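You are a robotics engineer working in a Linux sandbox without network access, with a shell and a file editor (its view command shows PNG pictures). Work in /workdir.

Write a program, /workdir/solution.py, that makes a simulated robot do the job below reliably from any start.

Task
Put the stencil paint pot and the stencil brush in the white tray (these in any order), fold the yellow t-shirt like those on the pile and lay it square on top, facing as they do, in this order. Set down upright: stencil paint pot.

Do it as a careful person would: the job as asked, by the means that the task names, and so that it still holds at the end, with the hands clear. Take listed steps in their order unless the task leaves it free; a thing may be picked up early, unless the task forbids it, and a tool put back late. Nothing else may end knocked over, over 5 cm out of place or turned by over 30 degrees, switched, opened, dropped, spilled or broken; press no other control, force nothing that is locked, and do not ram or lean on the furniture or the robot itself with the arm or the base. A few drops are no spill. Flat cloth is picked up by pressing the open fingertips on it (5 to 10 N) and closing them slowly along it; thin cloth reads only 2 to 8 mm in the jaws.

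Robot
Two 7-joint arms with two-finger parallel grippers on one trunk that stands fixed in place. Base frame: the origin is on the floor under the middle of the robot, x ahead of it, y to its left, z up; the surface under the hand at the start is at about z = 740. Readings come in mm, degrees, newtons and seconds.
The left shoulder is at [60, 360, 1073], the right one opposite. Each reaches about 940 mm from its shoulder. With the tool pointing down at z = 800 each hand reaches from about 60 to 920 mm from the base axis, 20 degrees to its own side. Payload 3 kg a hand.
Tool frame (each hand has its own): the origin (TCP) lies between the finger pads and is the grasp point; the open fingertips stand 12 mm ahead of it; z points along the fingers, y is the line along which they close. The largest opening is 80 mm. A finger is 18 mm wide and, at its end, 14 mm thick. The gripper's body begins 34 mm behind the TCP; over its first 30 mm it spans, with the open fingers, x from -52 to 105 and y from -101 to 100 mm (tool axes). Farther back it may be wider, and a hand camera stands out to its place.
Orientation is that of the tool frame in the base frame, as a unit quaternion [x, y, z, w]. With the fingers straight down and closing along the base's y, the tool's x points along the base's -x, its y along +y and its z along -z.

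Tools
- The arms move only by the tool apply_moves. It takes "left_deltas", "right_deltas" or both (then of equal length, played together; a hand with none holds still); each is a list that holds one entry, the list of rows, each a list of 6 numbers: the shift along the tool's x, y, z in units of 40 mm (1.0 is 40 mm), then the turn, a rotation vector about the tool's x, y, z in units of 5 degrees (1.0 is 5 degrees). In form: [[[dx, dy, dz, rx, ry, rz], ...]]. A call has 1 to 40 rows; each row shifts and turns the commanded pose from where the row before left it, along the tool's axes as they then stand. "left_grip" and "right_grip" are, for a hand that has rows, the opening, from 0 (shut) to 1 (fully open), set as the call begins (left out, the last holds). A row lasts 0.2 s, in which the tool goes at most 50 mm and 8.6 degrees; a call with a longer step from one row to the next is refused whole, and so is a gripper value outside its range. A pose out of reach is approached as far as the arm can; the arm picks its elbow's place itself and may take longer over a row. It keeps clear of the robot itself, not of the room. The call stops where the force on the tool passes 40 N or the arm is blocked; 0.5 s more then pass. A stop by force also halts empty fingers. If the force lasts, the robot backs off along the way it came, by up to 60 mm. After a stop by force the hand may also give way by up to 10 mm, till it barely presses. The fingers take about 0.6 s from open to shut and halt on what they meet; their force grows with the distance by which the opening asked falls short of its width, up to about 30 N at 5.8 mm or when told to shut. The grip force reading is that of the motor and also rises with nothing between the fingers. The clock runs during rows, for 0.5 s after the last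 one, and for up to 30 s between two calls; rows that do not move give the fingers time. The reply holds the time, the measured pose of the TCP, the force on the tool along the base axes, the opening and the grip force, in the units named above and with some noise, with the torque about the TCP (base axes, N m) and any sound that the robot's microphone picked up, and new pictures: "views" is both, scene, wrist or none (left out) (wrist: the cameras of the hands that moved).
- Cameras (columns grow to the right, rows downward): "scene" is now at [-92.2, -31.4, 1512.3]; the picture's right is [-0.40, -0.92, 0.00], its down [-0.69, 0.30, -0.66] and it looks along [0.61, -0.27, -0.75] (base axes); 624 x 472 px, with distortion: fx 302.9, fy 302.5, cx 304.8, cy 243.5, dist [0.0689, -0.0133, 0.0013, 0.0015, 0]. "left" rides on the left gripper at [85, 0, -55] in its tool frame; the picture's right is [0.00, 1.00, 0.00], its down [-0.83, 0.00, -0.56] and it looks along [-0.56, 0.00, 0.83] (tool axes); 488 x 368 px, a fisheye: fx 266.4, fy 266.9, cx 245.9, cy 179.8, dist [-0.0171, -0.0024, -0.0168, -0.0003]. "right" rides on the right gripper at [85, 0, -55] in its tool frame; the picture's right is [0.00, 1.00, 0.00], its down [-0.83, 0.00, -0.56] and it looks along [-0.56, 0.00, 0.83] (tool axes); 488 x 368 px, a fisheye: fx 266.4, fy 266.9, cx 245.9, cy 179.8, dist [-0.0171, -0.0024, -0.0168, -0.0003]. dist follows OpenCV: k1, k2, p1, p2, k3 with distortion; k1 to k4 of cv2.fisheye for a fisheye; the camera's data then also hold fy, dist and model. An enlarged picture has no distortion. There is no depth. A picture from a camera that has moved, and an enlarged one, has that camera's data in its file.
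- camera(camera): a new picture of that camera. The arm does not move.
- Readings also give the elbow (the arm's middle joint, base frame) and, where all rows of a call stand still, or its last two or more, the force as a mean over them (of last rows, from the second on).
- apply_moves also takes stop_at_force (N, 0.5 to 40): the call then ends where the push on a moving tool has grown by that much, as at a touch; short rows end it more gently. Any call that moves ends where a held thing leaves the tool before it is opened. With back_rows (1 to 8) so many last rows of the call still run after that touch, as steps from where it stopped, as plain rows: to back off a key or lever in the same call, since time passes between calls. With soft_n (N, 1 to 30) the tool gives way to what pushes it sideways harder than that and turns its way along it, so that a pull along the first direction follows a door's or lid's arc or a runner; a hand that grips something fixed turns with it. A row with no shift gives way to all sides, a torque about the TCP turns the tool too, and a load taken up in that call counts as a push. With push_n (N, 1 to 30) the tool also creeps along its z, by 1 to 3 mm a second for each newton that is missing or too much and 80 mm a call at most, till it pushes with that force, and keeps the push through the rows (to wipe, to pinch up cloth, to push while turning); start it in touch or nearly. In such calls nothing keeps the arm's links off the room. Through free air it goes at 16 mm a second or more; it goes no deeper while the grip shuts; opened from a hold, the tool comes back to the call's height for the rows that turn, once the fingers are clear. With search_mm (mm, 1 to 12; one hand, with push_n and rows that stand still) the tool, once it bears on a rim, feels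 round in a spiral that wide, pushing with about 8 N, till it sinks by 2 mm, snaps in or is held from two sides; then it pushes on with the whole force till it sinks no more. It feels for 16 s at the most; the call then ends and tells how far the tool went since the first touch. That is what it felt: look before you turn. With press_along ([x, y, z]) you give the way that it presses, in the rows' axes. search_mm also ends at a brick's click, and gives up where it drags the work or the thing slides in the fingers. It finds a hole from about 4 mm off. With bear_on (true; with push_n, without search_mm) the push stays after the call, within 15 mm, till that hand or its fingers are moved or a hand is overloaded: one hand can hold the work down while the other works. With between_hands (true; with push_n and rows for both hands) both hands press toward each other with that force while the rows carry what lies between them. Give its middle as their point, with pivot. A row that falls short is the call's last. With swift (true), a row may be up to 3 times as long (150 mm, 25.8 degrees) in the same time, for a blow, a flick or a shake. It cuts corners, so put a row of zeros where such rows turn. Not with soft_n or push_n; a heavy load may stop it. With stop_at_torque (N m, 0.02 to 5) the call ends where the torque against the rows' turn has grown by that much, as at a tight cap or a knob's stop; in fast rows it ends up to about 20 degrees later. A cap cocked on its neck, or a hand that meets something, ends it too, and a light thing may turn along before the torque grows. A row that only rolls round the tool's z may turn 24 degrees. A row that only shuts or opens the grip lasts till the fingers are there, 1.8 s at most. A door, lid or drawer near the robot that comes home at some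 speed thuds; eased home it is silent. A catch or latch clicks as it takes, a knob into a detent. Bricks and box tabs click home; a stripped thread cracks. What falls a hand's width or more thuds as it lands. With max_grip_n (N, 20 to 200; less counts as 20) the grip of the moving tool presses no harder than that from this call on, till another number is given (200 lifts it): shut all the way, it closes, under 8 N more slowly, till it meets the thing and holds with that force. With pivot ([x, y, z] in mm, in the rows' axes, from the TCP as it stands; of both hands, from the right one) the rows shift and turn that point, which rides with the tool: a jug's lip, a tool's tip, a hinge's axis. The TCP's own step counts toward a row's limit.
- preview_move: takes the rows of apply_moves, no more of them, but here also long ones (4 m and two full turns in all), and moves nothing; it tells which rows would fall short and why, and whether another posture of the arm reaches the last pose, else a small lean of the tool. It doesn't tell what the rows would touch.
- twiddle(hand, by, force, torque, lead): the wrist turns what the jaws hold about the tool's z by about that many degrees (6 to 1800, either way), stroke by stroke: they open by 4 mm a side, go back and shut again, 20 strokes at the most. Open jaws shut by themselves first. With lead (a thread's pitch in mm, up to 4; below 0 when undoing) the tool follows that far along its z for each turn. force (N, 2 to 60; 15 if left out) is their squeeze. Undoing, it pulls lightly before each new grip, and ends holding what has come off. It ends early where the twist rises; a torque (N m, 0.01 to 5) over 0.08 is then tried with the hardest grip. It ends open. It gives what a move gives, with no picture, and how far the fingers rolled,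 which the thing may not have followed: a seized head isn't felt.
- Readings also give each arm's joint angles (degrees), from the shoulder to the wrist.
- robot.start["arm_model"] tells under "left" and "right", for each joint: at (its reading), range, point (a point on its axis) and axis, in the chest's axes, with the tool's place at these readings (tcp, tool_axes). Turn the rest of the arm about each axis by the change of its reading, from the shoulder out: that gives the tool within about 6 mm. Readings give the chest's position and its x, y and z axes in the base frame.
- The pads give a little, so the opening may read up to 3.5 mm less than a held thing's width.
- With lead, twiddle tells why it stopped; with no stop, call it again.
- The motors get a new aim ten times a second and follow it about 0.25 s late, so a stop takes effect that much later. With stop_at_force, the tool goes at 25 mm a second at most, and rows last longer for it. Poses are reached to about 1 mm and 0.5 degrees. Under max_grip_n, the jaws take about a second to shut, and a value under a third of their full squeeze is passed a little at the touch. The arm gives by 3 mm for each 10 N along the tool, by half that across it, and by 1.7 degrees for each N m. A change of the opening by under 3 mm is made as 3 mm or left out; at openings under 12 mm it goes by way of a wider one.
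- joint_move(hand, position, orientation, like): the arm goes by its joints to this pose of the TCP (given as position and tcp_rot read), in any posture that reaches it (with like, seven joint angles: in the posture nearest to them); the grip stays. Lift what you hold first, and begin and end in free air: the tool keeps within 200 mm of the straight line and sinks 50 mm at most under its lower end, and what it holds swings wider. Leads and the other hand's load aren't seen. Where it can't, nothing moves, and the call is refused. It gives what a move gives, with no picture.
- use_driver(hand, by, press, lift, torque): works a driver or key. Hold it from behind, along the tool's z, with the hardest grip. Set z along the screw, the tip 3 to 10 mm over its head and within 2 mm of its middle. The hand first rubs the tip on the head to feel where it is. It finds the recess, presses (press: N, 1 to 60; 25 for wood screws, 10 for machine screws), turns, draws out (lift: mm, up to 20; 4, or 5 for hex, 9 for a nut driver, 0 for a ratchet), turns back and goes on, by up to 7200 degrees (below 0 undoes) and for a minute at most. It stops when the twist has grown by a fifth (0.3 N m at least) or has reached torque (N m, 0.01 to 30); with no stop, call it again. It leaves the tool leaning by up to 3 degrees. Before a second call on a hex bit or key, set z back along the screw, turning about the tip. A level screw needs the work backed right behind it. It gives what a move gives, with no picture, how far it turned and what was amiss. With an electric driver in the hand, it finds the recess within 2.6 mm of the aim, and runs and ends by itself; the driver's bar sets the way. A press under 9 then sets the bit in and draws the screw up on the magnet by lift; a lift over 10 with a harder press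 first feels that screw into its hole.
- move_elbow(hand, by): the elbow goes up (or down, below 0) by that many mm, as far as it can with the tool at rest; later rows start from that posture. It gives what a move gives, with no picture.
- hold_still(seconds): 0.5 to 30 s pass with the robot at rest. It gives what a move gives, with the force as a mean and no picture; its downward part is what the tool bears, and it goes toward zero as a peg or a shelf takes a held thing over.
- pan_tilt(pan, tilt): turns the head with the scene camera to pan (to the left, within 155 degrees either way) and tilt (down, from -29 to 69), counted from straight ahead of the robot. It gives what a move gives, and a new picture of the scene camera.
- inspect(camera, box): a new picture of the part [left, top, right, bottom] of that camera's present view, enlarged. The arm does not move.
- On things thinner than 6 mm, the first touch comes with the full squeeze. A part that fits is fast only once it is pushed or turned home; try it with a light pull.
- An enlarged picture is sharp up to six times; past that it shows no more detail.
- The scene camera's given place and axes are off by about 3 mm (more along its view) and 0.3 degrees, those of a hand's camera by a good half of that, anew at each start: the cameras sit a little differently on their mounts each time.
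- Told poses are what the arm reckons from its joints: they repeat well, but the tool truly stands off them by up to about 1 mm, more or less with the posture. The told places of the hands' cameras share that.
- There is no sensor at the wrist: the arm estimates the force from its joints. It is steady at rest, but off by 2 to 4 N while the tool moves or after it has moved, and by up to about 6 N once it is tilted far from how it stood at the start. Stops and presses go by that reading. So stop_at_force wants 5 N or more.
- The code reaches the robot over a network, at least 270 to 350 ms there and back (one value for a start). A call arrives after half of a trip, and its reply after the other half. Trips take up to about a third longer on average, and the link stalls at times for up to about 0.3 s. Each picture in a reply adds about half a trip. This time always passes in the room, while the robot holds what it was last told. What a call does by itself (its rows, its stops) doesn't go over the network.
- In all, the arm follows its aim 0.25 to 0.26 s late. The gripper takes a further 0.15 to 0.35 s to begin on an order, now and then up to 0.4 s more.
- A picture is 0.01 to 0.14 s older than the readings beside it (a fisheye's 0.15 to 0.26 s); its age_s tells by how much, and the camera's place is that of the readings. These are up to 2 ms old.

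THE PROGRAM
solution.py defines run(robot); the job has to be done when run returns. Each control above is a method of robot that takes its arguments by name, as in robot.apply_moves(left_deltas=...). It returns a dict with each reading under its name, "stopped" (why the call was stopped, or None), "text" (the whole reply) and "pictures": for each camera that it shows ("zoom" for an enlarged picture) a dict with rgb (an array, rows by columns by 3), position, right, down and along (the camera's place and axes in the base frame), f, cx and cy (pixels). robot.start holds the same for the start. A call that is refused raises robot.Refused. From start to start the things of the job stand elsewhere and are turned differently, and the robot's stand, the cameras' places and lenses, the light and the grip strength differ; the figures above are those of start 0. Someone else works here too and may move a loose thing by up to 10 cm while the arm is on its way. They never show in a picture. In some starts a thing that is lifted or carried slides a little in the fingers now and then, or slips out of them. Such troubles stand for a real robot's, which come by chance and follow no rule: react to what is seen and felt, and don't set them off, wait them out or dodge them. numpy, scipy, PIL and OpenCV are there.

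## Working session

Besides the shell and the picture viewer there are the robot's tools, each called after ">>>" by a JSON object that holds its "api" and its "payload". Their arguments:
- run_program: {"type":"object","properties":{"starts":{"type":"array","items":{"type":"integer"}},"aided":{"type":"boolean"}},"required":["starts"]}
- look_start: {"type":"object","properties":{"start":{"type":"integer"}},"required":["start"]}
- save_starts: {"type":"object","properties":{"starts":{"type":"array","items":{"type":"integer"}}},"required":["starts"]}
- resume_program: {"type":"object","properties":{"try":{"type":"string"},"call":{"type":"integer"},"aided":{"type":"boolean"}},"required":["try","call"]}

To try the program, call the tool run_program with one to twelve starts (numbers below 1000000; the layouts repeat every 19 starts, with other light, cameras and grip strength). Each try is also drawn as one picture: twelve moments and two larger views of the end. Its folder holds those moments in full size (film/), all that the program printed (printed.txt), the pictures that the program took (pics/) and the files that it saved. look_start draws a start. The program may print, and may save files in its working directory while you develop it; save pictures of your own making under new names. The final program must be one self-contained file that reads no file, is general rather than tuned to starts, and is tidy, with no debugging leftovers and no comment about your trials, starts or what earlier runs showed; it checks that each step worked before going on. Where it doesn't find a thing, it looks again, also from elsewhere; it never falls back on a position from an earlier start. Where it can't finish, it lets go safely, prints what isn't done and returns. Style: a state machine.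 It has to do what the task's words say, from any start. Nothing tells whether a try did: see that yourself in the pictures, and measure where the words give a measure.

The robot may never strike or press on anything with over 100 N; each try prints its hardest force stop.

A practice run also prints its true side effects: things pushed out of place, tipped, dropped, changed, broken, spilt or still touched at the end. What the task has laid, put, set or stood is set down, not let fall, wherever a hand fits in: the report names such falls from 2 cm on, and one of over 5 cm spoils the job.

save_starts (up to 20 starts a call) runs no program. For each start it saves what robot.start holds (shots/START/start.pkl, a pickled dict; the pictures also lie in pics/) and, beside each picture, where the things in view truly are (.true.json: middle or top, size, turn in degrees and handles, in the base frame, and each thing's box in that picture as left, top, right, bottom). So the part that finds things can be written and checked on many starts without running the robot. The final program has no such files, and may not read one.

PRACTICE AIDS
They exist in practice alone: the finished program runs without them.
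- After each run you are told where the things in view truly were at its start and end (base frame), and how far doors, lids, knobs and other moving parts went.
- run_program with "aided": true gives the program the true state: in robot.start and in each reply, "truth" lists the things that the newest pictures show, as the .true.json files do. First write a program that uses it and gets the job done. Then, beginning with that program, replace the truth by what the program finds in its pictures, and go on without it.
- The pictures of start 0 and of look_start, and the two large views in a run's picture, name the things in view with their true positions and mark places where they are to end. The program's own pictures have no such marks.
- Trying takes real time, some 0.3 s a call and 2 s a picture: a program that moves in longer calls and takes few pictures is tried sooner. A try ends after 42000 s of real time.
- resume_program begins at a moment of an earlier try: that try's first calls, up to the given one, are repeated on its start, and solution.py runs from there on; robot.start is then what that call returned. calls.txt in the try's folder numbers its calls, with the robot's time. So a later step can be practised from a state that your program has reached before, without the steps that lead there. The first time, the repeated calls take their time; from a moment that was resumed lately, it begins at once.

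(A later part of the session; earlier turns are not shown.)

View /tmp/m.png

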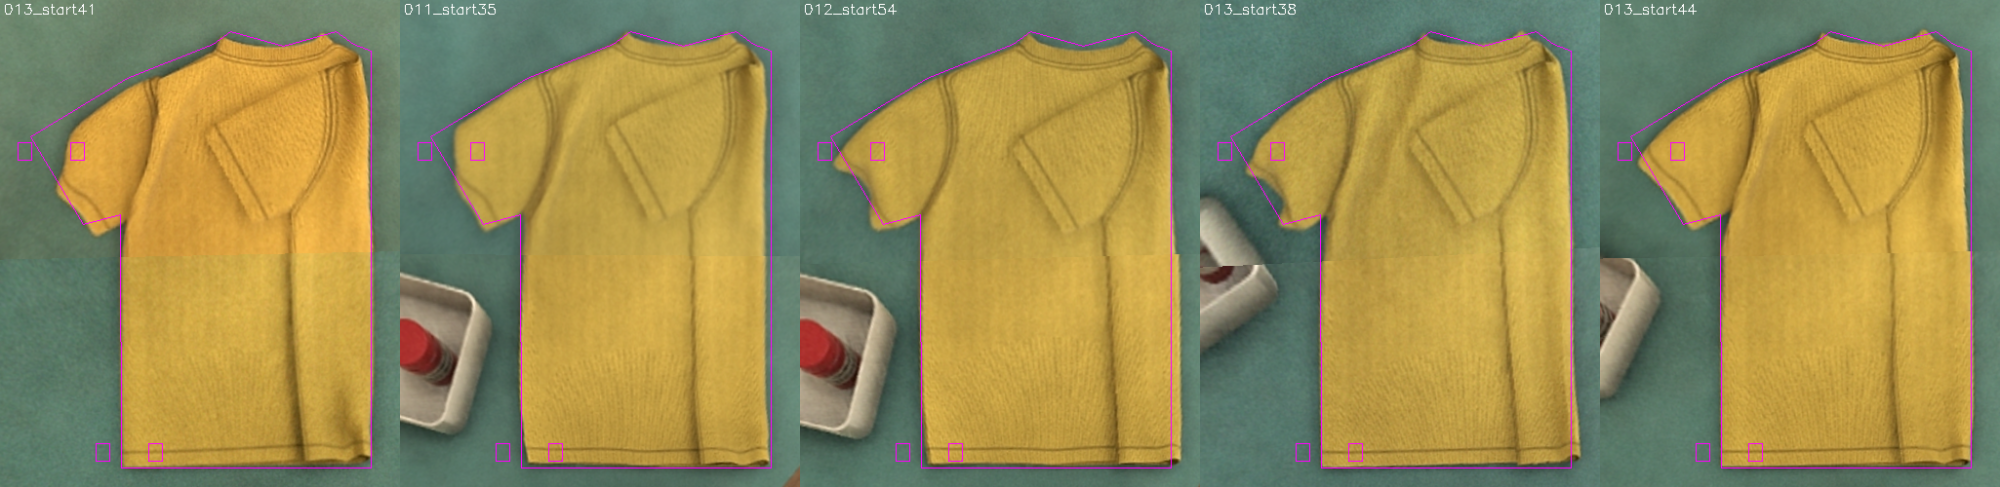

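```bash
cd /workdir; ls; ls dev; ls runs | tail -30; wc -l dev/*.py
```

```text
dev
pics
runs
shots
solution.py
start0
tab.py
e1.py
e2.py
e3.py
e4.py
e5.py
e6.py
e7.py
e8.py
kin.py
lay.py
lib0.py
lib1.py
mock.py
mont.py
oview.py
p0_head.py
p1_arms.py
p2_see.py
p3_find.py
p4_fold.py
plan0.py
reach.py
st.py
t1.py
t2.py
t3.py
t4.py
t5.py
t6.py
t7.py
t8.py
t9.py
tow0.py
vis0.py
vt.py
011_start26
011_start27
011_start29
011_start30
011_start35
011_start37
012_start38
012_start41
012_start42
012_start43
012_start44
012_start47
012_start50
012_start51
012_start52
012_start53
012_start54
012_start55
013_start38
013_start41
013_start43
013_start44
013_start47
013_start50
013_start51
013_start52
013_start53
013_start54
013_start55
013_start56
   21 dev/e1.py
   37 dev/e2.py
   33 dev/e3.py
   38 dev/e4.py
   14 dev/e5.py
  121 dev/e6.py
  136 dev/e7.py
  165 dev/e8.py
   29 dev/kin.py
   18 dev/lay.py
   69 dev/lib0.py
  101 dev/lib1.py
   87 dev/mock.py
   11 dev/mont.py
   16 dev/oview.py
  105 dev/p0_head.py
  132 dev/p1_arms.py
  142 dev/p2_see.py
   41 dev/p3_find.py
   69 dev/p4_fold.py
   28 dev/plan0.py
   16 dev/reach.py
   20 dev/st.py
   18 dev/t1.py
   11 dev/t2.py
   17 dev/t3.py
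   14 dev/t4.py
   11 dev/t5.py
    8 dev/t6.py
    9 dev/t7.py
    7 dev/t8.py
    9 dev/t9.py
   29 dev/tow0.py
   22 dev/vis0.py
   24 dev/vt.py
 1628 total
```

```bash
cd /workdir; cat dev/p0_head.py dev/p1_arms.py
```

```text
"""Put the paint pot and the brush in the tray, fold the t-shirt and lay it on the pile.

The shirt is lifted along one fold line and laid down on its face, which folds that side in.
The other side and then the hem are folded over it, and the right hand lays it on the pile.
Lengths are in mm, angles in degrees, forces in N; places are in the base frame.
"""
import cv2
import numpy as np
from scipy import ndimage, optimize
from scipy.spatial.transform import Rotation

TABLE = 740.0
OPEN = 80.0
HANDS = ('left', 'right')

# The flat shirt: u runs from the hem to the collar, v to the left. One half, from the hem round.
SHIRT_HALF = [(0, 166), (260, 167), (250, 205), (340, 259), (400, 160), (435, 72), (448, 54), (433, 0)]
SHIRT_LENGTH = 448.0
FOLDED = (229.0, 189.0)          # length and width of the shirts on the pile
PILE_TOP = TABLE + 42
TRAY = (150.0, 130.0)
TRAY_RIM = TABLE + 40
TRAY_FLOOR = TABLE + 4


class Trouble(Exception):
    """The job cannot go on."""


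# ---------------------------------------------------------------- geometry

def vec(*values):
    return np.array(values, float)


def heading(angle):
    return vec(np.cos(np.radians(angle)), np.sin(np.radians(angle)))


def bearing(v):
    return float(np.degrees(np.arctan2(v[1], v[0])))


def wrap(angle, period=360):
    return (angle + period / 2) % period - period / 2


def length(v):
    return np.linalg.norm(v, axis=-1)


def at_height(xy, z):
    xy = np.asarray(xy, float)
    return np.concatenate([xy, np.full(xy.shape[:-1] + (1,), z)], -1)


class Frame:
    """Axes on the table: u along the angle, v to the left of it."""

    def __init__(self, origin, angle):
        self.origin, self.angle = np.array(origin, float), float(angle)
        self.u, self.v = heading(angle), heading(angle + 90)

    def __call__(self, u, v):
        return self.origin + np.multiply.outer(u, self.u) + np.multiply.outer(v, self.v)

    def place(self, uv):
        return self(*np.moveaxis(np.asarray(uv, float), -1, 0))

    def local(self, xy):
        return (np.asarray(xy, float) - self.origin) @ np.array([self.u, self.v]).T

    def moved(self, u, v, turn=0.0):
        return Frame(self(u, v), self.angle + turn)


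def mirrored(half):
    return [(u, -v) for u, v in reversed(half)]


def rectangle(size):
    a, b = size[0] / 2, size[1] / 2
    return [(-a, b), (a, b), (a, -b), (-a, -b)]


def along_outline(corners, counts=None, spacing=10.0):
    """Points on a clockwise outline, their outward normals, and how many lie on each side."""
    starts = np.asarray(corners, float)
    sides = np.roll(starts, -1, 0) - starts
    if counts is None:
        counts = np.maximum(1, length(sides) // spacing).astype(int)
    side = np.repeat(np.arange(len(starts)), counts)
    share = np.concatenate([(np.arange(n) + 0.5) / n for n in counts])
    normals = sides[:, ::-1] * (-1, 1) / np.maximum(length(sides), 1e-6)[:, None]
    return starts[side] + share[:, None] * sides[side], normals[side], counts


def box_distance(frame, size, xy):
    """How far points lie outside a rectangle (below 0: inside it)."""
    beyond = np.abs(frame.local(xy)) - np.asarray(size) / 2
    return length(np.maximum(beyond, 0)) + np.minimum(beyond.max(-1), 0)


SHIRT = SHIRT_HALF + mirrored(SHIRT_HALF[:-1])


# ---------------------------------------------------------------- arms

FINGERS_DOWN = np.diag([-1.0, 1.0, -1.0])
UPPER_ARM, FOREARM, HAND_LENGTH, WRIST_OFFSET = 326.6, 392.7, 207.0, 88.0
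LONGEST_STRETCH, LEAST_WRIST_BEND = 704.0, 5.0


def pose(xy, z, yaw=0.0, lean=(0.0, 0.0)):
    """A hand's pose: the TCP, the yaw, and how far the fingers point away from straight down.

    The fingers close across the yaw's direction, and the hand's camera looks along it.
    """
    return vec(xy[0], xy[1], z, yaw, lean[0], lean[1])


def raised(p, dz):
    return p + vec(0, 0, dz, 0, 0, 0)


def lean_matrix(lean):
    return Rotation.from_rotvec(np.radians([lean[1], -lean[0], 0])).as_matrix()


def tool_axes(p):
    return lean_matrix(p[4:]) @ Rotation.from_euler('z', p[3], degrees=True).as_matrix() @ FINGERS_DOWN


def row_between(a, b):
    axes = tool_axes(a)
    turn = Rotation.from_matrix(axes.T @ tool_axes(b)).as_rotvec()
    return np.r_[axes.T @ (b[:3] - a[:3]) / 40, np.degrees(turn) / 5]


class Arms:
    """Moves the hands through poses and keeps the newest readings."""

    def __init__(self, robot):
        self.robot = robot
        self.state = dict(robot.start)
        chest = np.array(self.state['chest position'])
        self.shoulder = {h: chest + self.state['arm_model'][h]['point'][0] for h in HANDS}
        self.pressed_in = {h: np.zeros(3) for h in HANDS}

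    def call(self, name, **arguments):
        reply = getattr(self.robot, name)(**arguments)
        self.state.update(reply)
        return reply

    def gap(self, hand):
        return self.state[hand + '_finger_gap']

    def radius(self, hand, xy):
        return length(np.asarray(xy) - self.shoulder[hand][:2])

    def outward(self, hand, xy):
        return (xy - self.shoulder[hand][:2]) / self.radius(hand, xy)

    def pose(self, hand):
        position = np.array(self.state[hand + '_position'], float)
        axes = Rotation.from_quat(self.state[hand + '_tcp_rot']).as_matrix()
        fingers = axes[:, 2]
        sideways = max(length(fingers[:2]), 1e-9)
        lean = fingers[:2] / sideways * np.degrees(np.arctan2(sideways, -fingers[2]))
        yaw = bearing((lean_matrix(lean).T @ axes @ FINGERS_DOWN)[:, 0])
        middle = self.easiest_yaw(hand, position[:2])
        return np.r_[position, middle + wrap(yaw - middle), lean]

    def easiest_yaw(self, hand, xy):
        """The yaw in the middle of the last joint's range."""
        return bearing(self.outward(hand, xy)) + (45 if hand == 'right' else -45)

    def within_reach(self, hand, p):
        """The pose, leant just enough that the arm is not stretched nor its wrist straight."""
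        outward = self.outward(hand, p[:2])
        extra = np.arange(-40, 60, 0.25)
        lean = np.radians(p[4:] @ outward + extra)
        r = self.radius(hand, p[:2]) - HAND_LENGTH * np.sin(lean) - WRIST_OFFSET * np.cos(lean)
        z = p[2] - self.shoulder[hand][2] + HAND_LENGTH * np.cos(lean) - WRIST_OFFSET * np.sin(lean)
        stretch = np.hypot(r, z)
        cosine = (FOREARM ** 2 + stretch ** 2 - UPPER_ARM ** 2) / (2 * FOREARM * stretch)
        bend = np.degrees(np.arctan2(z, r) - np.arccos(np.clip(cosine, -1, 1)) - lean) + 78
        fault = np.maximum(stretch - LONGEST_STRETCH, 0) + np.maximum(LEAST_WRIST_BEND - bend, 0)
        return p + np.r_[0, 0, 0, 0, outward * extra[np.argmin(10 * fault + np.abs(extra))]]

    def rows(self, starts, ends, step):
        """Rows of equal number that take each hand straight from its start to its end."""
        count = max(1, *(int(np.ceil(length(ends[h][:3] - starts[h][:3]) / step)) for h in ends))
        while True:
            rows = {}
            for h in ends:
                between = [self.within_reach(h, p) for p in np.linspace(starts[h], ends[h], count + 1)[1:]]
                rows[h] = np.array([row_between(a, b) for a, b in zip([starts[h]] + between, between)])
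            turn = max(5 * length(r[:, 3:]).max() for r in rows.values())
            if turn <= 8.0 or count > 200:
                return rows
            count = max(count + 1, int(count * min(turn / 8.0, 1.5)))

    def move(self, *waypoints, step=45.0, grip=None, views='none', **options):
        """Go through waypoints, each a dict of poses by hand. The grip is the opening in mm."""
        hands = list(waypoints[0])
        starts = {h: self.pose(h) + np.r_[self.pressed_in[h], 0, 0, 0] for h in hands}
        rows = {h: [] for h in hands}
        for waypoint in waypoints:
            ends = {h: self.within_reach(h, waypoint[h]) for h in hands}
            for h, part in self.rows(starts, ends, step).items():
                rows[h] += part.tolist()
            starts = ends
        total = len(rows[hands[0]])
        for first in range(0, total, 40):
            reply = self.play({h: rows[h][first:first + 40] for h in hands}, grip,
                              views=views if first + 40 >= total else 'none', **options)
            if reply['stopped']:
                break
        return reply

    def stay(self, hands, rows=1, grip=None, **options):
        return self.play({h: [[0.0] * 6] * rows for h in hands}, grip, **options)

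    def play(self, rows, grip, **options):
        for h in rows:
            options[h + '_deltas'] = [rows[h]]
            if grip is not None:
                options[h + '_grip'] = grip / OPEN
        reply = self.call('apply_moves', **options)
        for h in rows:      # the arm gives 0.3 mm for each newton that it pushes with
            self.pressed_in[h] = tool_axes(self.pose(h))[:, 2] * 0.3 * options.get('push_n', 0)
        return reply

    def arrived(self, waypoint, within=6.0):
        return all(length(self.pose(h)[:3] - p[:3]) < within for h, p in waypoint.items())
```

```bash
cd /workdir; cat dev/p2_see.py dev/p3_find.py
```

```text
# ---------------------------------------------------------------- pictures

class View:
    """A picture sorted by colour. Colours count relative to the table's, which takes out the light."""

    def __init__(self, picture, on_hand=False):
        self.picture = picture
        self.position = np.array(picture['position'], float)
        rgb = np.log(cv2.GaussianBlur(picture['rgb'].astype('f4'), (0, 0), 0.7) + 4)
        tone = np.dstack([rgb[..., 0] - rgb[..., 1], rgb[..., 2] - rgb[..., 1], rgb[..., 1]])
        rows, columns = np.indices(tone.shape[:2])
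        self.clear = np.ones(tone.shape[:2], bool)
        if on_hand:         # leave out the dark corners and the fingers
            self.clear = (np.hypot(columns - picture['cx'], rows - picture['cy']) < 0.97 * picture['f']) \
                & (rows < picture['cy'] + 0.22 * picture['f'])
        teal = self.clear & (tone[..., 0] < -0.17) & (tone[..., 1] > -0.3)
        reference = np.median(tone[teal], 0) if teal.sum() > 300 else vec(-0.3, -0.1, np.median(rgb[..., 1]))
        red, blue, light = np.moveaxis(tone - reference, -1, 0)
        masks = dict(
            table=(red < 0.24) & (blue > -0.3) & (red - blue < 0.5) & (red < 0.14 - blue),
            yellow=(blue < -0.27) & (red > 0.2) & (red < 0.85),
            red=red >= 0.85,
            wood=(red > 0.3) & (red < 0.85) & (blue < -0.15) & (red > -1.1 * blue),
            white=(red > 0.2) & (red < 0.55) & (np.abs(blue) < 0.16) & (light > 0.1))
        masks['cloth'] = masks['yellow'] | masks['red']
        masks['thing'] = ~masks['table']
        masks['seen'] = self.clear
        self.masks = {name: (mask & self.clear).astype('f4') for name, mask in masks.items()}

    def project(self, points):
        """The column and row at which points show; far outside the picture where they don't."""
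        p = self.picture
        x, y, z = ((points - self.position) @ np.asarray(p[axis]) for axis in ('right', 'down', 'along'))
        k = p.get('dist', np.zeros(5))
        if p.get('model') == 'fisheye':
            r = np.hypot(x, y) + 1e-9
            t = np.arctan2(r, z)
            scale = t * np.polyval([k[3], k[2], k[1], k[0], 1], t * t) / r
            a, b, ahead = x * scale, y * scale, t < 1.2
        else:
            x, y = x / np.maximum(z, 1), y / np.maximum(z, 1)
            r2 = x * x + y * y
            scale = np.polyval([k[4], k[1], k[0], 1], r2)
            a = x * scale + 2 * k[2] * x * y + k[3] * (r2 + 2 * x * x)
            b = y * scale + 2 * k[3] * x * y + k[2] * (r2 + 2 * y * y)
            ahead = (z > 1) & (r2 < 2.5)
        return (np.where(ahead, p['cx'] + p['f'] * a, -999), np.where(ahead, p['cy'] + p.get('fy', p['f']) * b, -999))

    def sample(self, name, points):
        """How much of a colour shows at each point, from 0 to 1."""
        column, row = self.project(points)
        return ndimage.map_coordinates(self.masks[name], [row, column], order=1)

    def forget(self, outline, z):
        """Leave out what shows within an outline."""
        pixels = np.stack(self.project(at_height(along_outline(outline)[0], z)), -1)
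        pixels = pixels[pixels[:, 0] > -999].round().astype('i4')
        if len(pixels) > 2:
            keep = 1 - cv2.dilate(cv2.fillPoly(np.zeros(self.clear.shape, 'f4'), [pixels], 1), np.ones((5, 5)))
            self.masks = {name: mask * keep for name, mask in self.masks.items()}

    def weight(self, points):
        """Near and steep views measure best."""
        d = self.position - points
        return d[..., 2] / length(d) * 400 / np.maximum(length(d), 300)


class Map:
    """What some views show of a level plane, as a grid over a frame's axes."""

    def __init__(self, views, frame, u_range, v_range, z, cell=4.0):
        self.frame, self.cell = frame, cell
        self.u, self.v = np.meshgrid(np.arange(*u_range, cell), np.arange(*v_range, cell), indexing='ij')
        self.xy = frame(self.u, self.v)
        self.views, self.points = views, at_height(self.xy, z)

    def __getitem__(self, name):
        """How much of a colour shows in each cell; the better views count more."""
        weights = [view.weight(self.points) ** 3 for view in self.views]
        total = sum(w * view.sample('seen', self.points) for w, view in zip(weights, self.views))
        return sum(w * view.sample(name, self.points) for w, view in zip(weights, self.views)) / (total + 1e-9)

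    def best_place(self, gain, outline, angles, margin=0):
        """The frame in which an outline covers the most gain, and its mean gain there.

        With a margin, gain in a band that wide round the outline counts against it.
        """
        half = int(length(np.asarray(outline, float)).max() / self.cell) + margin + 2
        padded = cv2.copyMakeBorder(gain.astype('f4'), *[half] * 4, cv2.BORDER_CONSTANT, value=0)
        best = (-np.inf, None)
        for angle in angles:
            corners = Frame((0, 0), angle - self.frame.angle).place(outline)[:, ::-1] / self.cell + half
            inside = cv2.fillPoly(np.zeros((2 * half + 1,) * 2, 'f4'), [corners.round().astype('i4')], 1)
            band = cv2.dilate(inside, np.ones((2 * margin + 1,) * 2)) - inside
            score = cv2.matchTemplate(padded, inside - band, cv2.TM_CCORR) / inside.sum()
            where = np.unravel_index(score.argmax(), score.shape)
            if score[where] > best[0]:
                best = (score[where], Frame(self.xy[where], angle))
        return best[1], best[0]


def edge_offsets(view, colour, points, normals, z, reach):
    """How far along each normal a colour gives way to the table, and where that was seen."""
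    steps = np.arange(-reach - 8, reach + 8.5)
    line = at_height(points[:, None] + steps[:, None] * normals[:, None], z)
    inner = ndimage.uniform_filter1d(view.sample(colour, line), 7, axis=1)[:, 4:-12]
    outer = ndimage.uniform_filter1d(view.sample('table', line), 7, axis=1)[:, 12:-4]
    score = inner + outer - 0.1 * np.abs(steps[8:-8]) / reach
    best = score.argmax(1)
    return steps[8:-8][best], (np.minimum(inner, outer)[np.arange(len(best)), best] > 0.55)


class Fit:
    """An outline laid onto the edges that the views show.

    shape(*sizes) gives its corners; the frame and the sizes are adjusted. `agreement` is the share
    of the outline that has an edge within 8 mm.
    """

    def __init__(self, views, colour, z, frame, shape, sizes=(), reaches=(45, 25, 12, 12)):
        x = guess = np.r_[frame.origin, frame.angle, sizes]
        counts = along_outline(shape(*sizes))[2]

        def outline(x):
            return along_outline(Frame(x[:2], x[2]).place(shape(*x[3:])), counts)[:2]

        for reach in reaches:
            points, normals = outline(x)
            found = [edge_offsets(view, colour, points, normals, z, reach) for view in views]
            offsets = np.array([offset for offset, _ in found])
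            weights = np.array([seen * view.weight(at_height(points, z)) for view, (_, seen) in zip(views, found)])

            def misfit(y):
                shift = ((outline(y)[0] - points) * normals).sum(1)
                return np.r_[((shift - offsets) * weights).ravel(), 0.05 * (y - guess)]

            x = optimize.least_squares(misfit, x, loss='cauchy', f_scale=reach / 4, max_nfev=20).x
        self.frame, self.sizes = Frame(x[:2], x[2]), x[3:]
        self.corners = shape(*self.sizes)
        self.agreement = ((weights > 0) & (np.abs(offsets) < 8)).any(0).mean()



# ---------------------------------------------------------------- finding things

ROOM = (Frame((0, 0), 0), (150, 1200), (-1150, 700))
PILE_EDGE_Z = PILE_TOP - 20
PILE_PRINT = (-66.0, -3.0)


def folded(along, across):
    """Outline of a folded shirt about its middle, with the collar at +u."""
    a, b = along / 2, across / 2
    half = [(-a, b - 14), (14 - a, b), (a - 24, b), (a, 54), (a - 12, 0)]
    return half + mirrored(half[:-1])


def middle_of(views, colour, frame, half_size, z):
    """The middle and the area of a colour within a square."""
    plane = Map(views, frame, (-half_size, half_size), (-half_size, half_size), z, cell=2.0)
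    share = plane[colour]
    return (share[..., None] * plane.xy).sum((0, 1)) / (share.sum() + 1e-9), share.sum() * plane.cell ** 2


def spot_pile(views):
    """The rough place of the pile, in views from which the loose shirt is left out."""
    plane = Map(views, *ROOM, PILE_EDGE_Z, cell=8.0)
    frame, score = plane.best_place(plane['cloth'] - plane['table'], rectangle(FOLDED), range(-90, 90, 10), margin=2)
    return frame if score > 0.3 else None


def measure_pile(views, rough):
    """The frame of the pile's top shirt, with u toward its collar; the print lies at the other end."""
    flower, area = middle_of(views, 'red', rough, 170, PILE_TOP)
    if area < 2000:
        return None
    plane = Map(views, Frame(flower, 0), (-260, 260), (-260, 260), PILE_EDGE_Z)
    gain = plane['cloth'] - plane['table']
    frames = [Frame(flower, angle).moved(*np.negative(PILE_PRINT)) for angle in range(-180, 180, 6)]
    frame = max(frames, key=lambda f: gain[box_distance(f, FOLDED, plane.xy) < 0].sum())
    fit = Fit(views, 'cloth', PILE_EDGE_Z, frame, lambda: folded(*FOLDED), reaches=(25, 12, 12))
    return fit.frame if fit.agreement > 0.55 else None
```

```bash
cd /workdir; cat dev/p4_fold.py dev/tow0.py dev/e8.py
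```

```text
# ---------------------------------------------------------------- planning the folds

CLOTH_Z = TABLE + 16             # TCP height with the fingertips just over flat cloth
LIFT_LINE = 95.0                 # the first fold runs this far from the shirt's middle line
HEM_HOLD, SHOULDER_HOLD = 18.0, 403.0
LAID_LINE = -62.0                # where the hands end, across the shirt, when it lies on its face
SIDE_HOLDS = {'left': (16.0, 156.0), 'right': (325.0, 236.0)}
HEM_SPREAD = 66.0                # the hands hold the hem this far to each side
HEM_DRAG = 110.0                 # lifting the hem draws the shirt this far toward the hands
NEAREST, FARTHEST = 410.0, 782.0  # from its shoulder, a hand with the fingers straight down


def one_side_folded(at_hem, at_shoulder):
    """Outline of the shirt on its face, with the side at -v folded in."""
    return SHIRT_HALF + [(448, -54), (435, -72), (428, -at_shoulder), (0, -at_hem)]


def both_sides_folded(at_hem, at_shoulder, collar):
    top = [(u, v + collar) for u, v in SHIRT_HALF[-3:] + mirrored(SHIRT_HALF[-3:-1])]
    return [(0, at_hem / 2), (428, at_shoulder / 2)] + top + [(428, -at_shoulder / 2), (0, -at_hem / 2)]


def reach_margin(arms, hand, xy):
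    r = arms.radius(hand, xy)
    return np.minimum(r - NEAREST, FARTHEST - r)


def plan_slide(arms, shirt, pile, tray):
    """Where to press on the shirt and how far to draw it, so that both hands reach their holds."""
    edge = along_outline(shirt.place(SHIRT), spacing=20)[0]
    holds = {'left': shirt(HEM_HOLD, LIFT_LINE), 'right': shirt(SHOULDER_HOLD, LIFT_LINE)}
    if min(reach_margin(arms, h, holds[h]) for h in HANDS) > -5:
        return None
    plans = []
    for slant in range(-20, 31, 5):
        way = -heading(shirt.angle - slant)
        press = shirt(25, 215 * np.tan(np.radians(slant)))      # in line with the shirt's middle
        for distance in range(20, 300, 10):
            swept = edge + np.linspace(20, distance, 8)[:, None, None] * way
            room = min(box_distance(pile, FOLDED, swept).min(), box_distance(tray, TRAY, swept).min())
            reach = min(reach_margin(arms, h, holds[h] + distance * way) for h in HANDS)
            merit = 2 * min(reach, 10) + min(room, 25) - 0.1 * distance - 0.2 * abs(slant)
            plans.append((merit, press, distance * way))
    return max(plans, key=lambda plan: plan[0])[1:]


def plan_lay(arms, pile, tray, tall_things, table_edge):
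    """The frame to lay the shirt in, from which every later hold is in reach and clear."""
    holds = [('left', HEM_HOLD, LAID_LINE), ('right', SHOULDER_HOLD, LAID_LINE),
             ('left', *SIDE_HOLDS['left']), ('right', *SIDE_HOLDS['right']), ('right', 325, -30),
             ('left', 10, HEM_SPREAD), ('right', 10, -HEM_SPREAD), ('right', 225 - HEM_DRAG, 0),
             ('left', 410 - HEM_DRAG, HEM_SPREAD), ('right', 410 - HEM_DRAG, -HEM_SPREAD)]
    cloth = along_outline(one_side_folded(95, 95), spacing=30)[0]
    palms = {'left': vec(-26, 0), 'right': vec(26, 0)}
    origins = np.stack(np.meshgrid(np.arange(250, 620, 10), np.arange(-250, 320, 10)), -1).reshape(-1, 2)
    plans = []
    for angle in range(-90, -25, 5):
        axes = Frame((0, 0), angle)
        edge = origins[:, None] + axes.place(cloth)
        margins = [reach_margin(arms, h, origins + axes(u, v)) for h, u, v in holds]
        margins += [box_distance(pile, FOLDED, edge).min(1) - 30, box_distance(tray, TRAY, edge).min(1) - 25,
                    edge[..., 0].min(1) - table_edge - 20]
        margins += [box_distance(axes.moved(*(palms[h] + SIDE_HOLDS[h])), (160, 204), xy - origins) - radius - 8
                    for h in HANDS for xy, radius in tall_things]
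        merit = np.minimum(np.min(margins, 0), 20) - 0.1 * abs(angle + 55)
        plans.append((merit.max(), Frame(origins[merit.argmax()], angle)))
    return max(plans, key=lambda plan: plan[0])[1]

AXLE = 165.0
def hermite(a, b, k0, k1, n=40):
    t = np.linspace(0, 1, n)[:, None]; d = length(b.origin-a.origin)
    p = (2*t**3-3*t**2+1)*a.origin+(t**3-2*t**2+t)*k0*d*a.u+(3*t**2-2*t**3)*b.origin+(t**3-t**2)*k1*d*b.u
    v = np.gradient(p, axis=0); th = np.degrees(np.unwrap(np.arctan2(v[:, 1], v[:, 0]))); th[0] = a.angle; th[-1] = b.angle
    return p, th
def plan_tow(arms, K, L, Q, tray, mode, R=0):
    """-> back, list of (hand xy, heading)"""
    best = None
    for back in range(0, 201, 40):
      for turn in ((0, 10, 20, 30) if back else (0,)):
        G0 = K.moved(-L/2+AXLE, 0, turn).moved(-AXLE-back+L+215-AXLE, 0)
        for dth in ((0,) if mode == 'P' else range(-15, 30, 5) if mode == 'S' else range(-50, 0, 5)):
            tail_p, tail_t = np.zeros((0, 2)), np.zeros(0)
            if mode in 'PS': E = Frame(Q.origin, Q.angle-90+dth).moved(105-AXLE, 0)
            else:
                th = np.linspace(Q.angle-90+dth, Q.angle-180, 12); c = Q(AXLE-105+10, R)
                tail_p = np.array([c+R*heading(t+90) for t in th]+[Q(AXLE-105, 0)]); tail_t = np.r_[th, th[-1]]; E = Frame(tail_p[0], th[0])
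            for k0 in (0.6, 1, 1.4):
              for k1 in (0.6, 1, 1.4):
                p, th = hermite(G0, E, k0, k1); curv = np.abs(np.radians(np.diff(th))/length(np.diff(p, axis=0))).max()
                p = np.r_[p, tail_p[1:]]; th = np.r_[th, tail_t[1:]]; u = heading(th).T; hand = p+AXLE*u; v = u[:, ::-1]*(-1, 1)
                pre = G0(np.linspace(-L-50, AXLE, 8), 0)
                body = np.r_[hand+95*v, p+95*v, pre+95*G0.v]
                r = arms.radius('right', hand).max()
                merit = -max(0, r-800)*0.3-max(0, r-875)*3-curv*8000-0.03*back-0.2*turn+2*min(0, box_distance(tray, TRAY, body).min()-15) \
                    + min(0, box_distance(Q, FOLDED, G0(AXLE, np.array([-92, 0, 92]))).min()-50)+min(0, pre[0, 0]-60-300)-(0.5*(50+dth) if mode == 'T' else 0)
                if best is None or merit > best[0]: best = (merit, back, turn, G0, hand, th, r, 1/curv, dth)
    return best
import os, json, time
T0 = time.time()
LOG = open('log.txt', 'w')
def log(*a):
    print(*[np.round(x, 1) if isinstance(x, (np.ndarray, float)) else x for x in a], file=LOG, flush=True)
ORDER = [38, 41, 44, 54, 43, 50, 51, 52, 53, 55, 47, 56]
class Job:
    def __init__(s, robot):
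        s.a = Arms(robot); s.T = {}; s.note('start')
        s.k = int(os.getcwd().split('start')[-1])
    def note(s, tag):
        st = s.a.state
        for t in st.get('truth', []):
            s.T[t['name'] + (str(int(t['centre'][2] > 760)) if 'folded' in t['name'] else '')] = t
        log(tag, 't', st['t'], 'wall %.0f' % (time.time()-T0), st.get('stopped'), *[f"| {h[0]} {s.a.pose(h).round()} F{st[h+'_contact_force'][2]} gap {st[h+'_finger_gap']} q56 {st[h+'_joint angles'][4:6]}" for h in HANDS])
        for l in st['text'].split('\n'):
            if any(w in l for w in ('reach', 'short', 'sound', 'heard', 'slip', 'left the')): log('   NOTE', l)
        for t in st.pop('truth', []):
            if t['name'] == 'yellow t-shirt': log('      shirt', {k: v for k, v in t.items() if k not in ('name', 'corners', 'box')})
    def views(s, rep, names=('left', 'right')):
        return [View(p, n != 'scene') for n, p in rep['pictures'].items() if n in names]
    def show(s, tag, f): log('FIT', tag, f.frame.origin, f.frame.angle, f.sizes, 'agree %.2f' % f.agreement)
    def survey(s):
        a = s.a
        rep = a.move(dict(left=pose((540, 210), 1100), right=pose((570, -480), 1100)), views='both', grip=45); s.note('survey')
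        vs = s.views(rep, ('scene', 'left', 'right')); sc = s.views(rep, ('scene',))
        m = Map(sc, Frame((0, 0), 0), (200, 1150), (-1050, 500), TABLE+2, cell=6)
        F, g = m.best_place(m['cloth']-m['table'], SHIRT, range(-60, 60, 6))
        f = Fit(vs, 'cloth', TABLE+2, F, lambda: SHIRT); s.show('shirt', f); s.shirt = f.frame; s.vs = vs
    def pinch(s, hands, push=7):
        s.a.stay(hands, 3, push_n=push); s.note('pressed')
        s.a.stay(hands, 4, grip=0, push_n=push); s.note('pinched')
        for h in hands:
            if s.a.gap(h) < 1:
                s.a.move({h: raised(s.a.pose(h), 6)}, grip=50); s.a.stay([h], 4, push_n=push); s.a.stay([h], 4, grip=0, push_n=push); s.note('again')
    def run(s):
        a = s.a; k = s.k
        a.call('pan_tilt', pan=-12, tilt=48); s.note('pan'); s.survey()
        n = ORDER.index(k) if k in ORDER else k % 12
        t = s.T['white tray']; tray = Frame(t['centre'][:2], t['yaw'])
        for v in s.vs: v.forget(s.shirt.place(SHIRT), TABLE+2)
        r = spot_pile(s.vs); log('rough pile', r.origin, r.angle)
        rep = a.move(dict(right=pose(r.origin-(50, 0), 1050, wrap(r.angle, 90))), views='wrist'); s.note('pile look'); vs = s.views(rep)
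        vs[0].forget(s.shirt.place(SHIRT), TABLE+2); pile = measure_pile(vs, r); log('pile', pile.origin, pile.angle); log(s.T.get('folded yellow t-shirt1'))
        a.move(dict(right=pose((570, -480), 1100)))
        ax = tray.u if tray.u @ heading(70) > 0 else -tray.u; c = tray.origin
        tall = []
        for nm, z, spot, r in (('stencil brush', 808, c+38*ax, 14), ('stencil paint pot', 782, c-34*ax, 21)):
            yaw = wrap(bearing(ax), 180) if r > 20 else 0
            for attempt in range(3):
                p = vec(*s.T[nm]['centre'][:2]); a.move(dict(left=pose(p, 900, yaw)), grip=70, views='wrist'); s.note('above')
                p = vec(*s.T[nm]['centre'][:2]); a.move(dict(left=pose(p, 900, yaw)), dict(left=pose(p, z, yaw)))
                a.stay(['left'], grip=0)
                rep = a.move(*[dict(left=q) for q in (pose(p, z+95, yaw), pose(spot, z+95, yaw), pose(spot, z+5, yaw))]); ok = not rep['stopped'] and a.gap('left') > 10
                a.stay(['left'], grip=55); a.move(dict(left=pose(a.pose('left'), 930, yaw)), views='both'); s.note('put')
                if ok: break
            tall.append((spot, r))
        plan = plan_slide(a, s.shirt, pile, tray); log('slide', plan)
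        if plan:
            p, d = plan; q = pose(p, CLOTH_Z, s.shirt.angle)
            a.move(dict(right=raised(q, 100), left=pose((540, 210), 1000)), dict(right=q, left=pose((540, 210), 1000)), grip=60)
            a.stay(['right'], 3, push_n=6)
            q = a.pose('right'); a.move(dict(right=q+np.r_[d, -1.8, 0, 0, 0]), step=20, push_n=6); s.note('slid')
            a.move(dict(right=raised(a.pose('right'), 60)))
            s.survey()
        F = s.shirt; G = plan_lay(a, pile, tray, tall, 255); log('lay', G.origin, G.angle)
        D = SHOULDER_HOLD-HEM_HOLD
        def both(E, z, lean=0): return dict(left=pose(E(-D/2, 0), z, E.angle, lean*E.v), right=pose(E(D/2, 0), z, E.angle+180, lean*E.v))
        H = F.moved(HEM_HOLD+D/2, LIFT_LINE); E = G.moved(HEM_HOLD+D/2, LAID_LINE)
        a.move(both(H, 860), grip=45, views='wrist'); a.move(both(H, CLOTH_Z)); s.note('down')
        s.pinch(HANDS)
        H1 = H.moved(0, 0, -8); E1 = E.moved(0, 325)
        mid = [both(Frame(H1.origin+t*(E1.origin-H1.origin), H1.angle-10+t*(E1.angle-H1.angle+10)), 1135) for t in np.linspace(0, 1, 4)]
        a.move(both(H, 770), both(H1, 900), *mid, step=32, views='scene'); s.note('hanging')
        a.move(*[both(E.moved(0, v), z, l) for v, z, l in ((320, 1085, 0), (230, 1000, 0), (140, 905, 0), (50, 810, 4), (0, 765, 12))], step=25); s.note('laid')
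        a.stay(HANDS, grip=25)
        def over(G, z=1020): return dict(left=pose(G(50, 50), z, G.angle), right=pose(G(390, 50), z, G.angle+180))
        rep = a.move(both(E.moved(0, -15), 800, 12), both(E, 880), over(G), views='both'); s.note('A done')
        f = Fit(s.views(rep), 'cloth', TABLE+4, G, one_side_folded, (90, 90)); s.show('A', f); G = f.frame
        # side B
        opening = 40; c = 28; wipe = (n//2) % 2; log('variant B', opening, c, wipe)
        line = dict(left=189-f.sizes[0], right=189-f.sizes[1]); yaw = dict(left=G.angle, right=G.angle+180)
        holds = dict(left=(16, 166-opening/2+12), right=(325, 250-opening/2+8))
        travel = {h: 2*(holds[h][1]-np.clip(line[h], 85, 105))-c for h in HANDS}; log('travel', travel)
        def side(t, dz=0, dv=0):
            w = {}
            for h, top in (('left', 10), ('right', 16)):
                u, v = holds[h]; r = travel[h]/2
                w[h] = pose(G(u, v-r+r*np.cos(np.radians(t))+dv), CLOTH_Z+0.85*r*np.sin(np.radians(t))+top*min(1, t/90)+dz, yaw[h], 12*G.v*max(0, t/90-1))
            return w
        a.move(side(0, 70), side(0), grip=opening); s.pinch(HANDS)
        a.move(*[side(t) for t in (20, 45, 70, 95)], step=28, views='both'); s.note('B mid')
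        a.move(*[side(t) for t in (120, 145, 165, 180)], step=28, views='wrist'); s.note('B over')
        a.stay(HANDS, grip=25)
        if wipe: a.move(side(180, -4, -25), step=13)
        rep = a.move(side(180, 35, -15-15*wipe), side(180, 120, -15), over(G.moved(0, -45)), views='both'); s.note('B done')
        f = Fit(s.views(rep), 'cloth', TABLE+7, G.moved(0, 95-f.sizes.mean()), both_sides_folded, (189, 189, 0)); s.show('B', f); G = f.frame
        # hem
        strip = f.sizes
        spread = 70; opening, u0 = 36, 6; rel = 1; log('variant hem', spread, opening, u0, rel)
        def two(G, u, z, w=spread+2, lean=0): return dict(left=pose(G(u, w), z, G.angle-90, -lean*G.u), right=pose(G(u, -w), z, G.angle+90, -lean*G.u))
        a.move(dict(left=pose(G(0, 110), 900, G.angle-90), right=pose(G(200, -80), 900, G.angle+90)), two(G, u0, 840, 78), two(G, u0, CLOTH_Z+5, spread), grip=opening); s.note('hem down')
        s.pinch(HANDS)
        rep = a.move(two(G, 10, 775), two(G, 10, CLOTH_Z+205), two(G, 60, CLOTH_Z+200), two(G, 120, CLOTH_Z+175), step=28, views='both'); s.note('hem up')
        f = Fit(s.views(rep), 'cloth', TABLE+7, G.moved(-HEM_DRAG, 0), lambda: [(280, strip[1]/2)]+both_sides_folded(*strip)[1:-1]+[(280, -strip[1]/2)], reaches=(70, 35, 15, 12)); s.show('neck', f)
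        log('drag', G.local(f.frame.origin), f.frame.angle-G.angle); G = f.frame
        end = 410 + (45-opening)/2
        a.move(two(G, end-95, CLOTH_Z+140), two(G, end-35, CLOTH_Z+80, lean=5), two(G, end, CLOTH_Z+24, lean=10), step=28, views='both'); s.note('hem over')
        a.stay(HANDS, grip=(40, 16, 28)[rel])
        if rel: a.move(two(G, end+30, CLOTH_Z+(0, 18, 14)[rel], lean=10), step=15)
        K = G.moved(448-229/2, 0)
        a.move(two(G, end+(0, 35, 35)[rel], CLOTH_Z+60, lean=10), two(G, end+15, 880, 78), dict(left=pose((480, 120), 1000, -90), right=pose(K(30, -40), 950, G.angle+90)))
        rep = a.move(dict(left=pose((520, 330), 1050, -85, (0, -20)), right=pose(K(0, -50), 1010, G.angle+90)), views='both'); s.note('hem done')
        f = Fit(s.views(rep, ('right',)), 'cloth', TABLE+14, K, folded, FOLDED); s.show('package', f); K = f.frame; L = f.sizes[0]
        # carry
        mode, R, h, N = (('P', 0, 130, 4), ('P', 0, 130, 6), ('S', 0, 90, 4), ('T', 20, 170, 4), ('P', 0, 170, 3), ('P', 0, 90, 6),
                         ('T', 100, 130, 6), ('T', 100, 90, 3), ('S', 0, 170, 4), ('T', 20, 130, 5), ('T', 100, 170, 4), ('P', 0, 130, 8))[n]
        inset, opening = ((8, 50), (13, 44))[n % 2]; Q = pile
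        m, back, turn, G0, hand, th, r, rad, dth = plan_tow(a, K, L, Q, tray, mode, R)
        log('variant carry', mode, R, h, N, inset, 'back', back, 'turn', turn, 'r', r, 'dth', dth)
        def zoom(p):
            v = View(a.call('camera', camera='left')['pictures']['left'], True); x, y = v.project(p); w = int(np.clip(266*210/length(p-v.position), 45, 130))
            x, y = int(np.clip(x, w, 487-w)), int(np.clip(y, w, 367-w)); a.call('inspect', camera='left', box=[x-w, y-w, x+w, y+w])
        def at(F, u, z, lean=0): return dict(right=pose(F(u, 0), z, F.angle+90, lean*F.u))
        F0 = K.moved(-L/2+inset, 0); F1 = G0.moved(AXLE-215-L+inset, 0)
        a.move(at(F0, 0, 850), at(F0, 0, CLOTH_Z+10), grip=opening); s.pinch(['right'])
        a.move(at(F0, 0, 775), at(F1, 0, 790), at(F1, 15, TABLE+0.6*h), at(F1, 70, TABLE+0.9*h), at(F1, 150, TABLE+h, -5), at(F1, 250, TABLE+h, -10), step=25, views='wrist'); s.note('rolling'); zoom(at_height(F1(200, 0), 790))
        a.move(at(F1, 330, TABLE+0.9*h, -15), at(F1, L+215-inset, TABLE+85, -15), step=25, views='wrist'); s.note('rolled'); zoom(at_height(F1(330, 0), 770))
        way = []
        for p, t in zip(hand, th):
            F = Frame(p, t); gap = box_distance(Q, FOLDED, F(-20, np.linspace(-92, 92, 7)))
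            z = np.interp(gap.min(), [25, 90], [PILE_TOP+80, TABLE+70]); way.append([F, z, gap.min()])
        far = np.r_[np.cumsum(length(np.diff(hand, axis=0))[::-1])[::-1], 0]
        keep = [0]
        for i in range(1, len(way)):
            way[i][1] = min(way[i][1], PILE_TOP+np.interp(far[i], [0, 30, 150], [28, 45, 80]))
            if far[keep[-1]]-far[i] > 17 or i == len(way)-1: keep.append(i)
        edge = next(i for i in keep if way[i][2] < -10); edge = max(edge, keep[1]); mid = max(next(i for i in keep if far[i] < (90 if mode != 'T' else 170)), edge)
        go = lambda lo, hi: [at(way[i][0], 0, way[i][1], -15) for i in keep if lo < i <= hi]
        a.move(*go(0, edge), step=30, views='wrist'); s.note('at edge')
        a.move(dict(left=pose((600, 20), 1120, bearing(Q.origin-(600, 20)), 25*heading(bearing(Q.origin-(600, 20)))))); zoom(at_height(way[edge][0](-70, 0), 790))
        if mid > edge: a.move(*go(edge, mid), step=30, views='wrist')
        s.note('mid'); zoom(at_height(Q.origin, 800))
        a.move(*go(mid, 999), step=30, views='wrist'); s.note('laid'); zoom(at_height(Q.origin, 800))
        a.stay(['right'], grip=30); F = way[-1][0]
        a.move(at(F, 12, PILE_TOP+70, -10), at(F, 0, 950))
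        def look(tag):
            a.move(dict(right=pose(Q(-50, 0), 1050, Q.angle)), views='wrist', grip=80); s.note(tag); zoom(at_height(Q.origin, 800))
            t = s.T['yellow t-shirt']; c = vec(*t['centre'][:2]); X = Frame(c, bearing(vec(*t['neck'][:2])-c)).moved(5, 0)
            log('OFF', tag, Q.local(X.origin), wrap(X.angle-Q.angle), 'pile', [s.T.get('folded yellow t-shirt'+i, {}).get(k_) for i in '10' for k_ in ('centre', 'yaw')]); return X
        def shove(X, Y):
            turn = wrap(Y.angle-X.angle); off = -a.outward('right', X.origin)*np.clip(a.radius('right', X.origin)-765, 0, 50); off = Frame((0, 0), X.angle+turn/2).local(off)
            fr = [Frame(X.origin+t*(Y.origin-X.origin), X.angle+t*turn) for t in np.linspace(0, 1, 2+int(abs(turn)/15))]
            yaw = lambda F: F.angle-X.angle-turn+Q.angle
            a.move(*[dict(right=pose(fr[0].place(off), z, yaw(fr[0]))) for z in (900, PILE_TOP+36)], grip=70)
            a.stay(['right'], 4, push_n=N); s.note('pressed'); z = a.pose('right')[2]-0.3*N
            a.move(*[dict(right=pose(F.place(off), z, yaw(F))) for F in fr[1:]], step=10, push_n=N, views='wrist'); s.note('shoved')
            a.move(dict(right=raised(a.pose('right'), 80)))
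        X = look('look1'); shove(X, Q if mode != 'T' or length(X.origin-Q.origin) > 12 or abs(wrap(X.angle-Q.angle)) > 6 else Q.moved(12, 0, 6))
        X = look('look2'); shove(X, Q); look('look3')
        a.move(dict(right=pose(Q(-200, 100), 930, Q.angle-25)), views='wrist')
def run(robot):
    import traceback
    try: Job(robot).run()
    except Exception as e: log(traceback.format_exc()); print('ERROR', repr(e)[:100])
```

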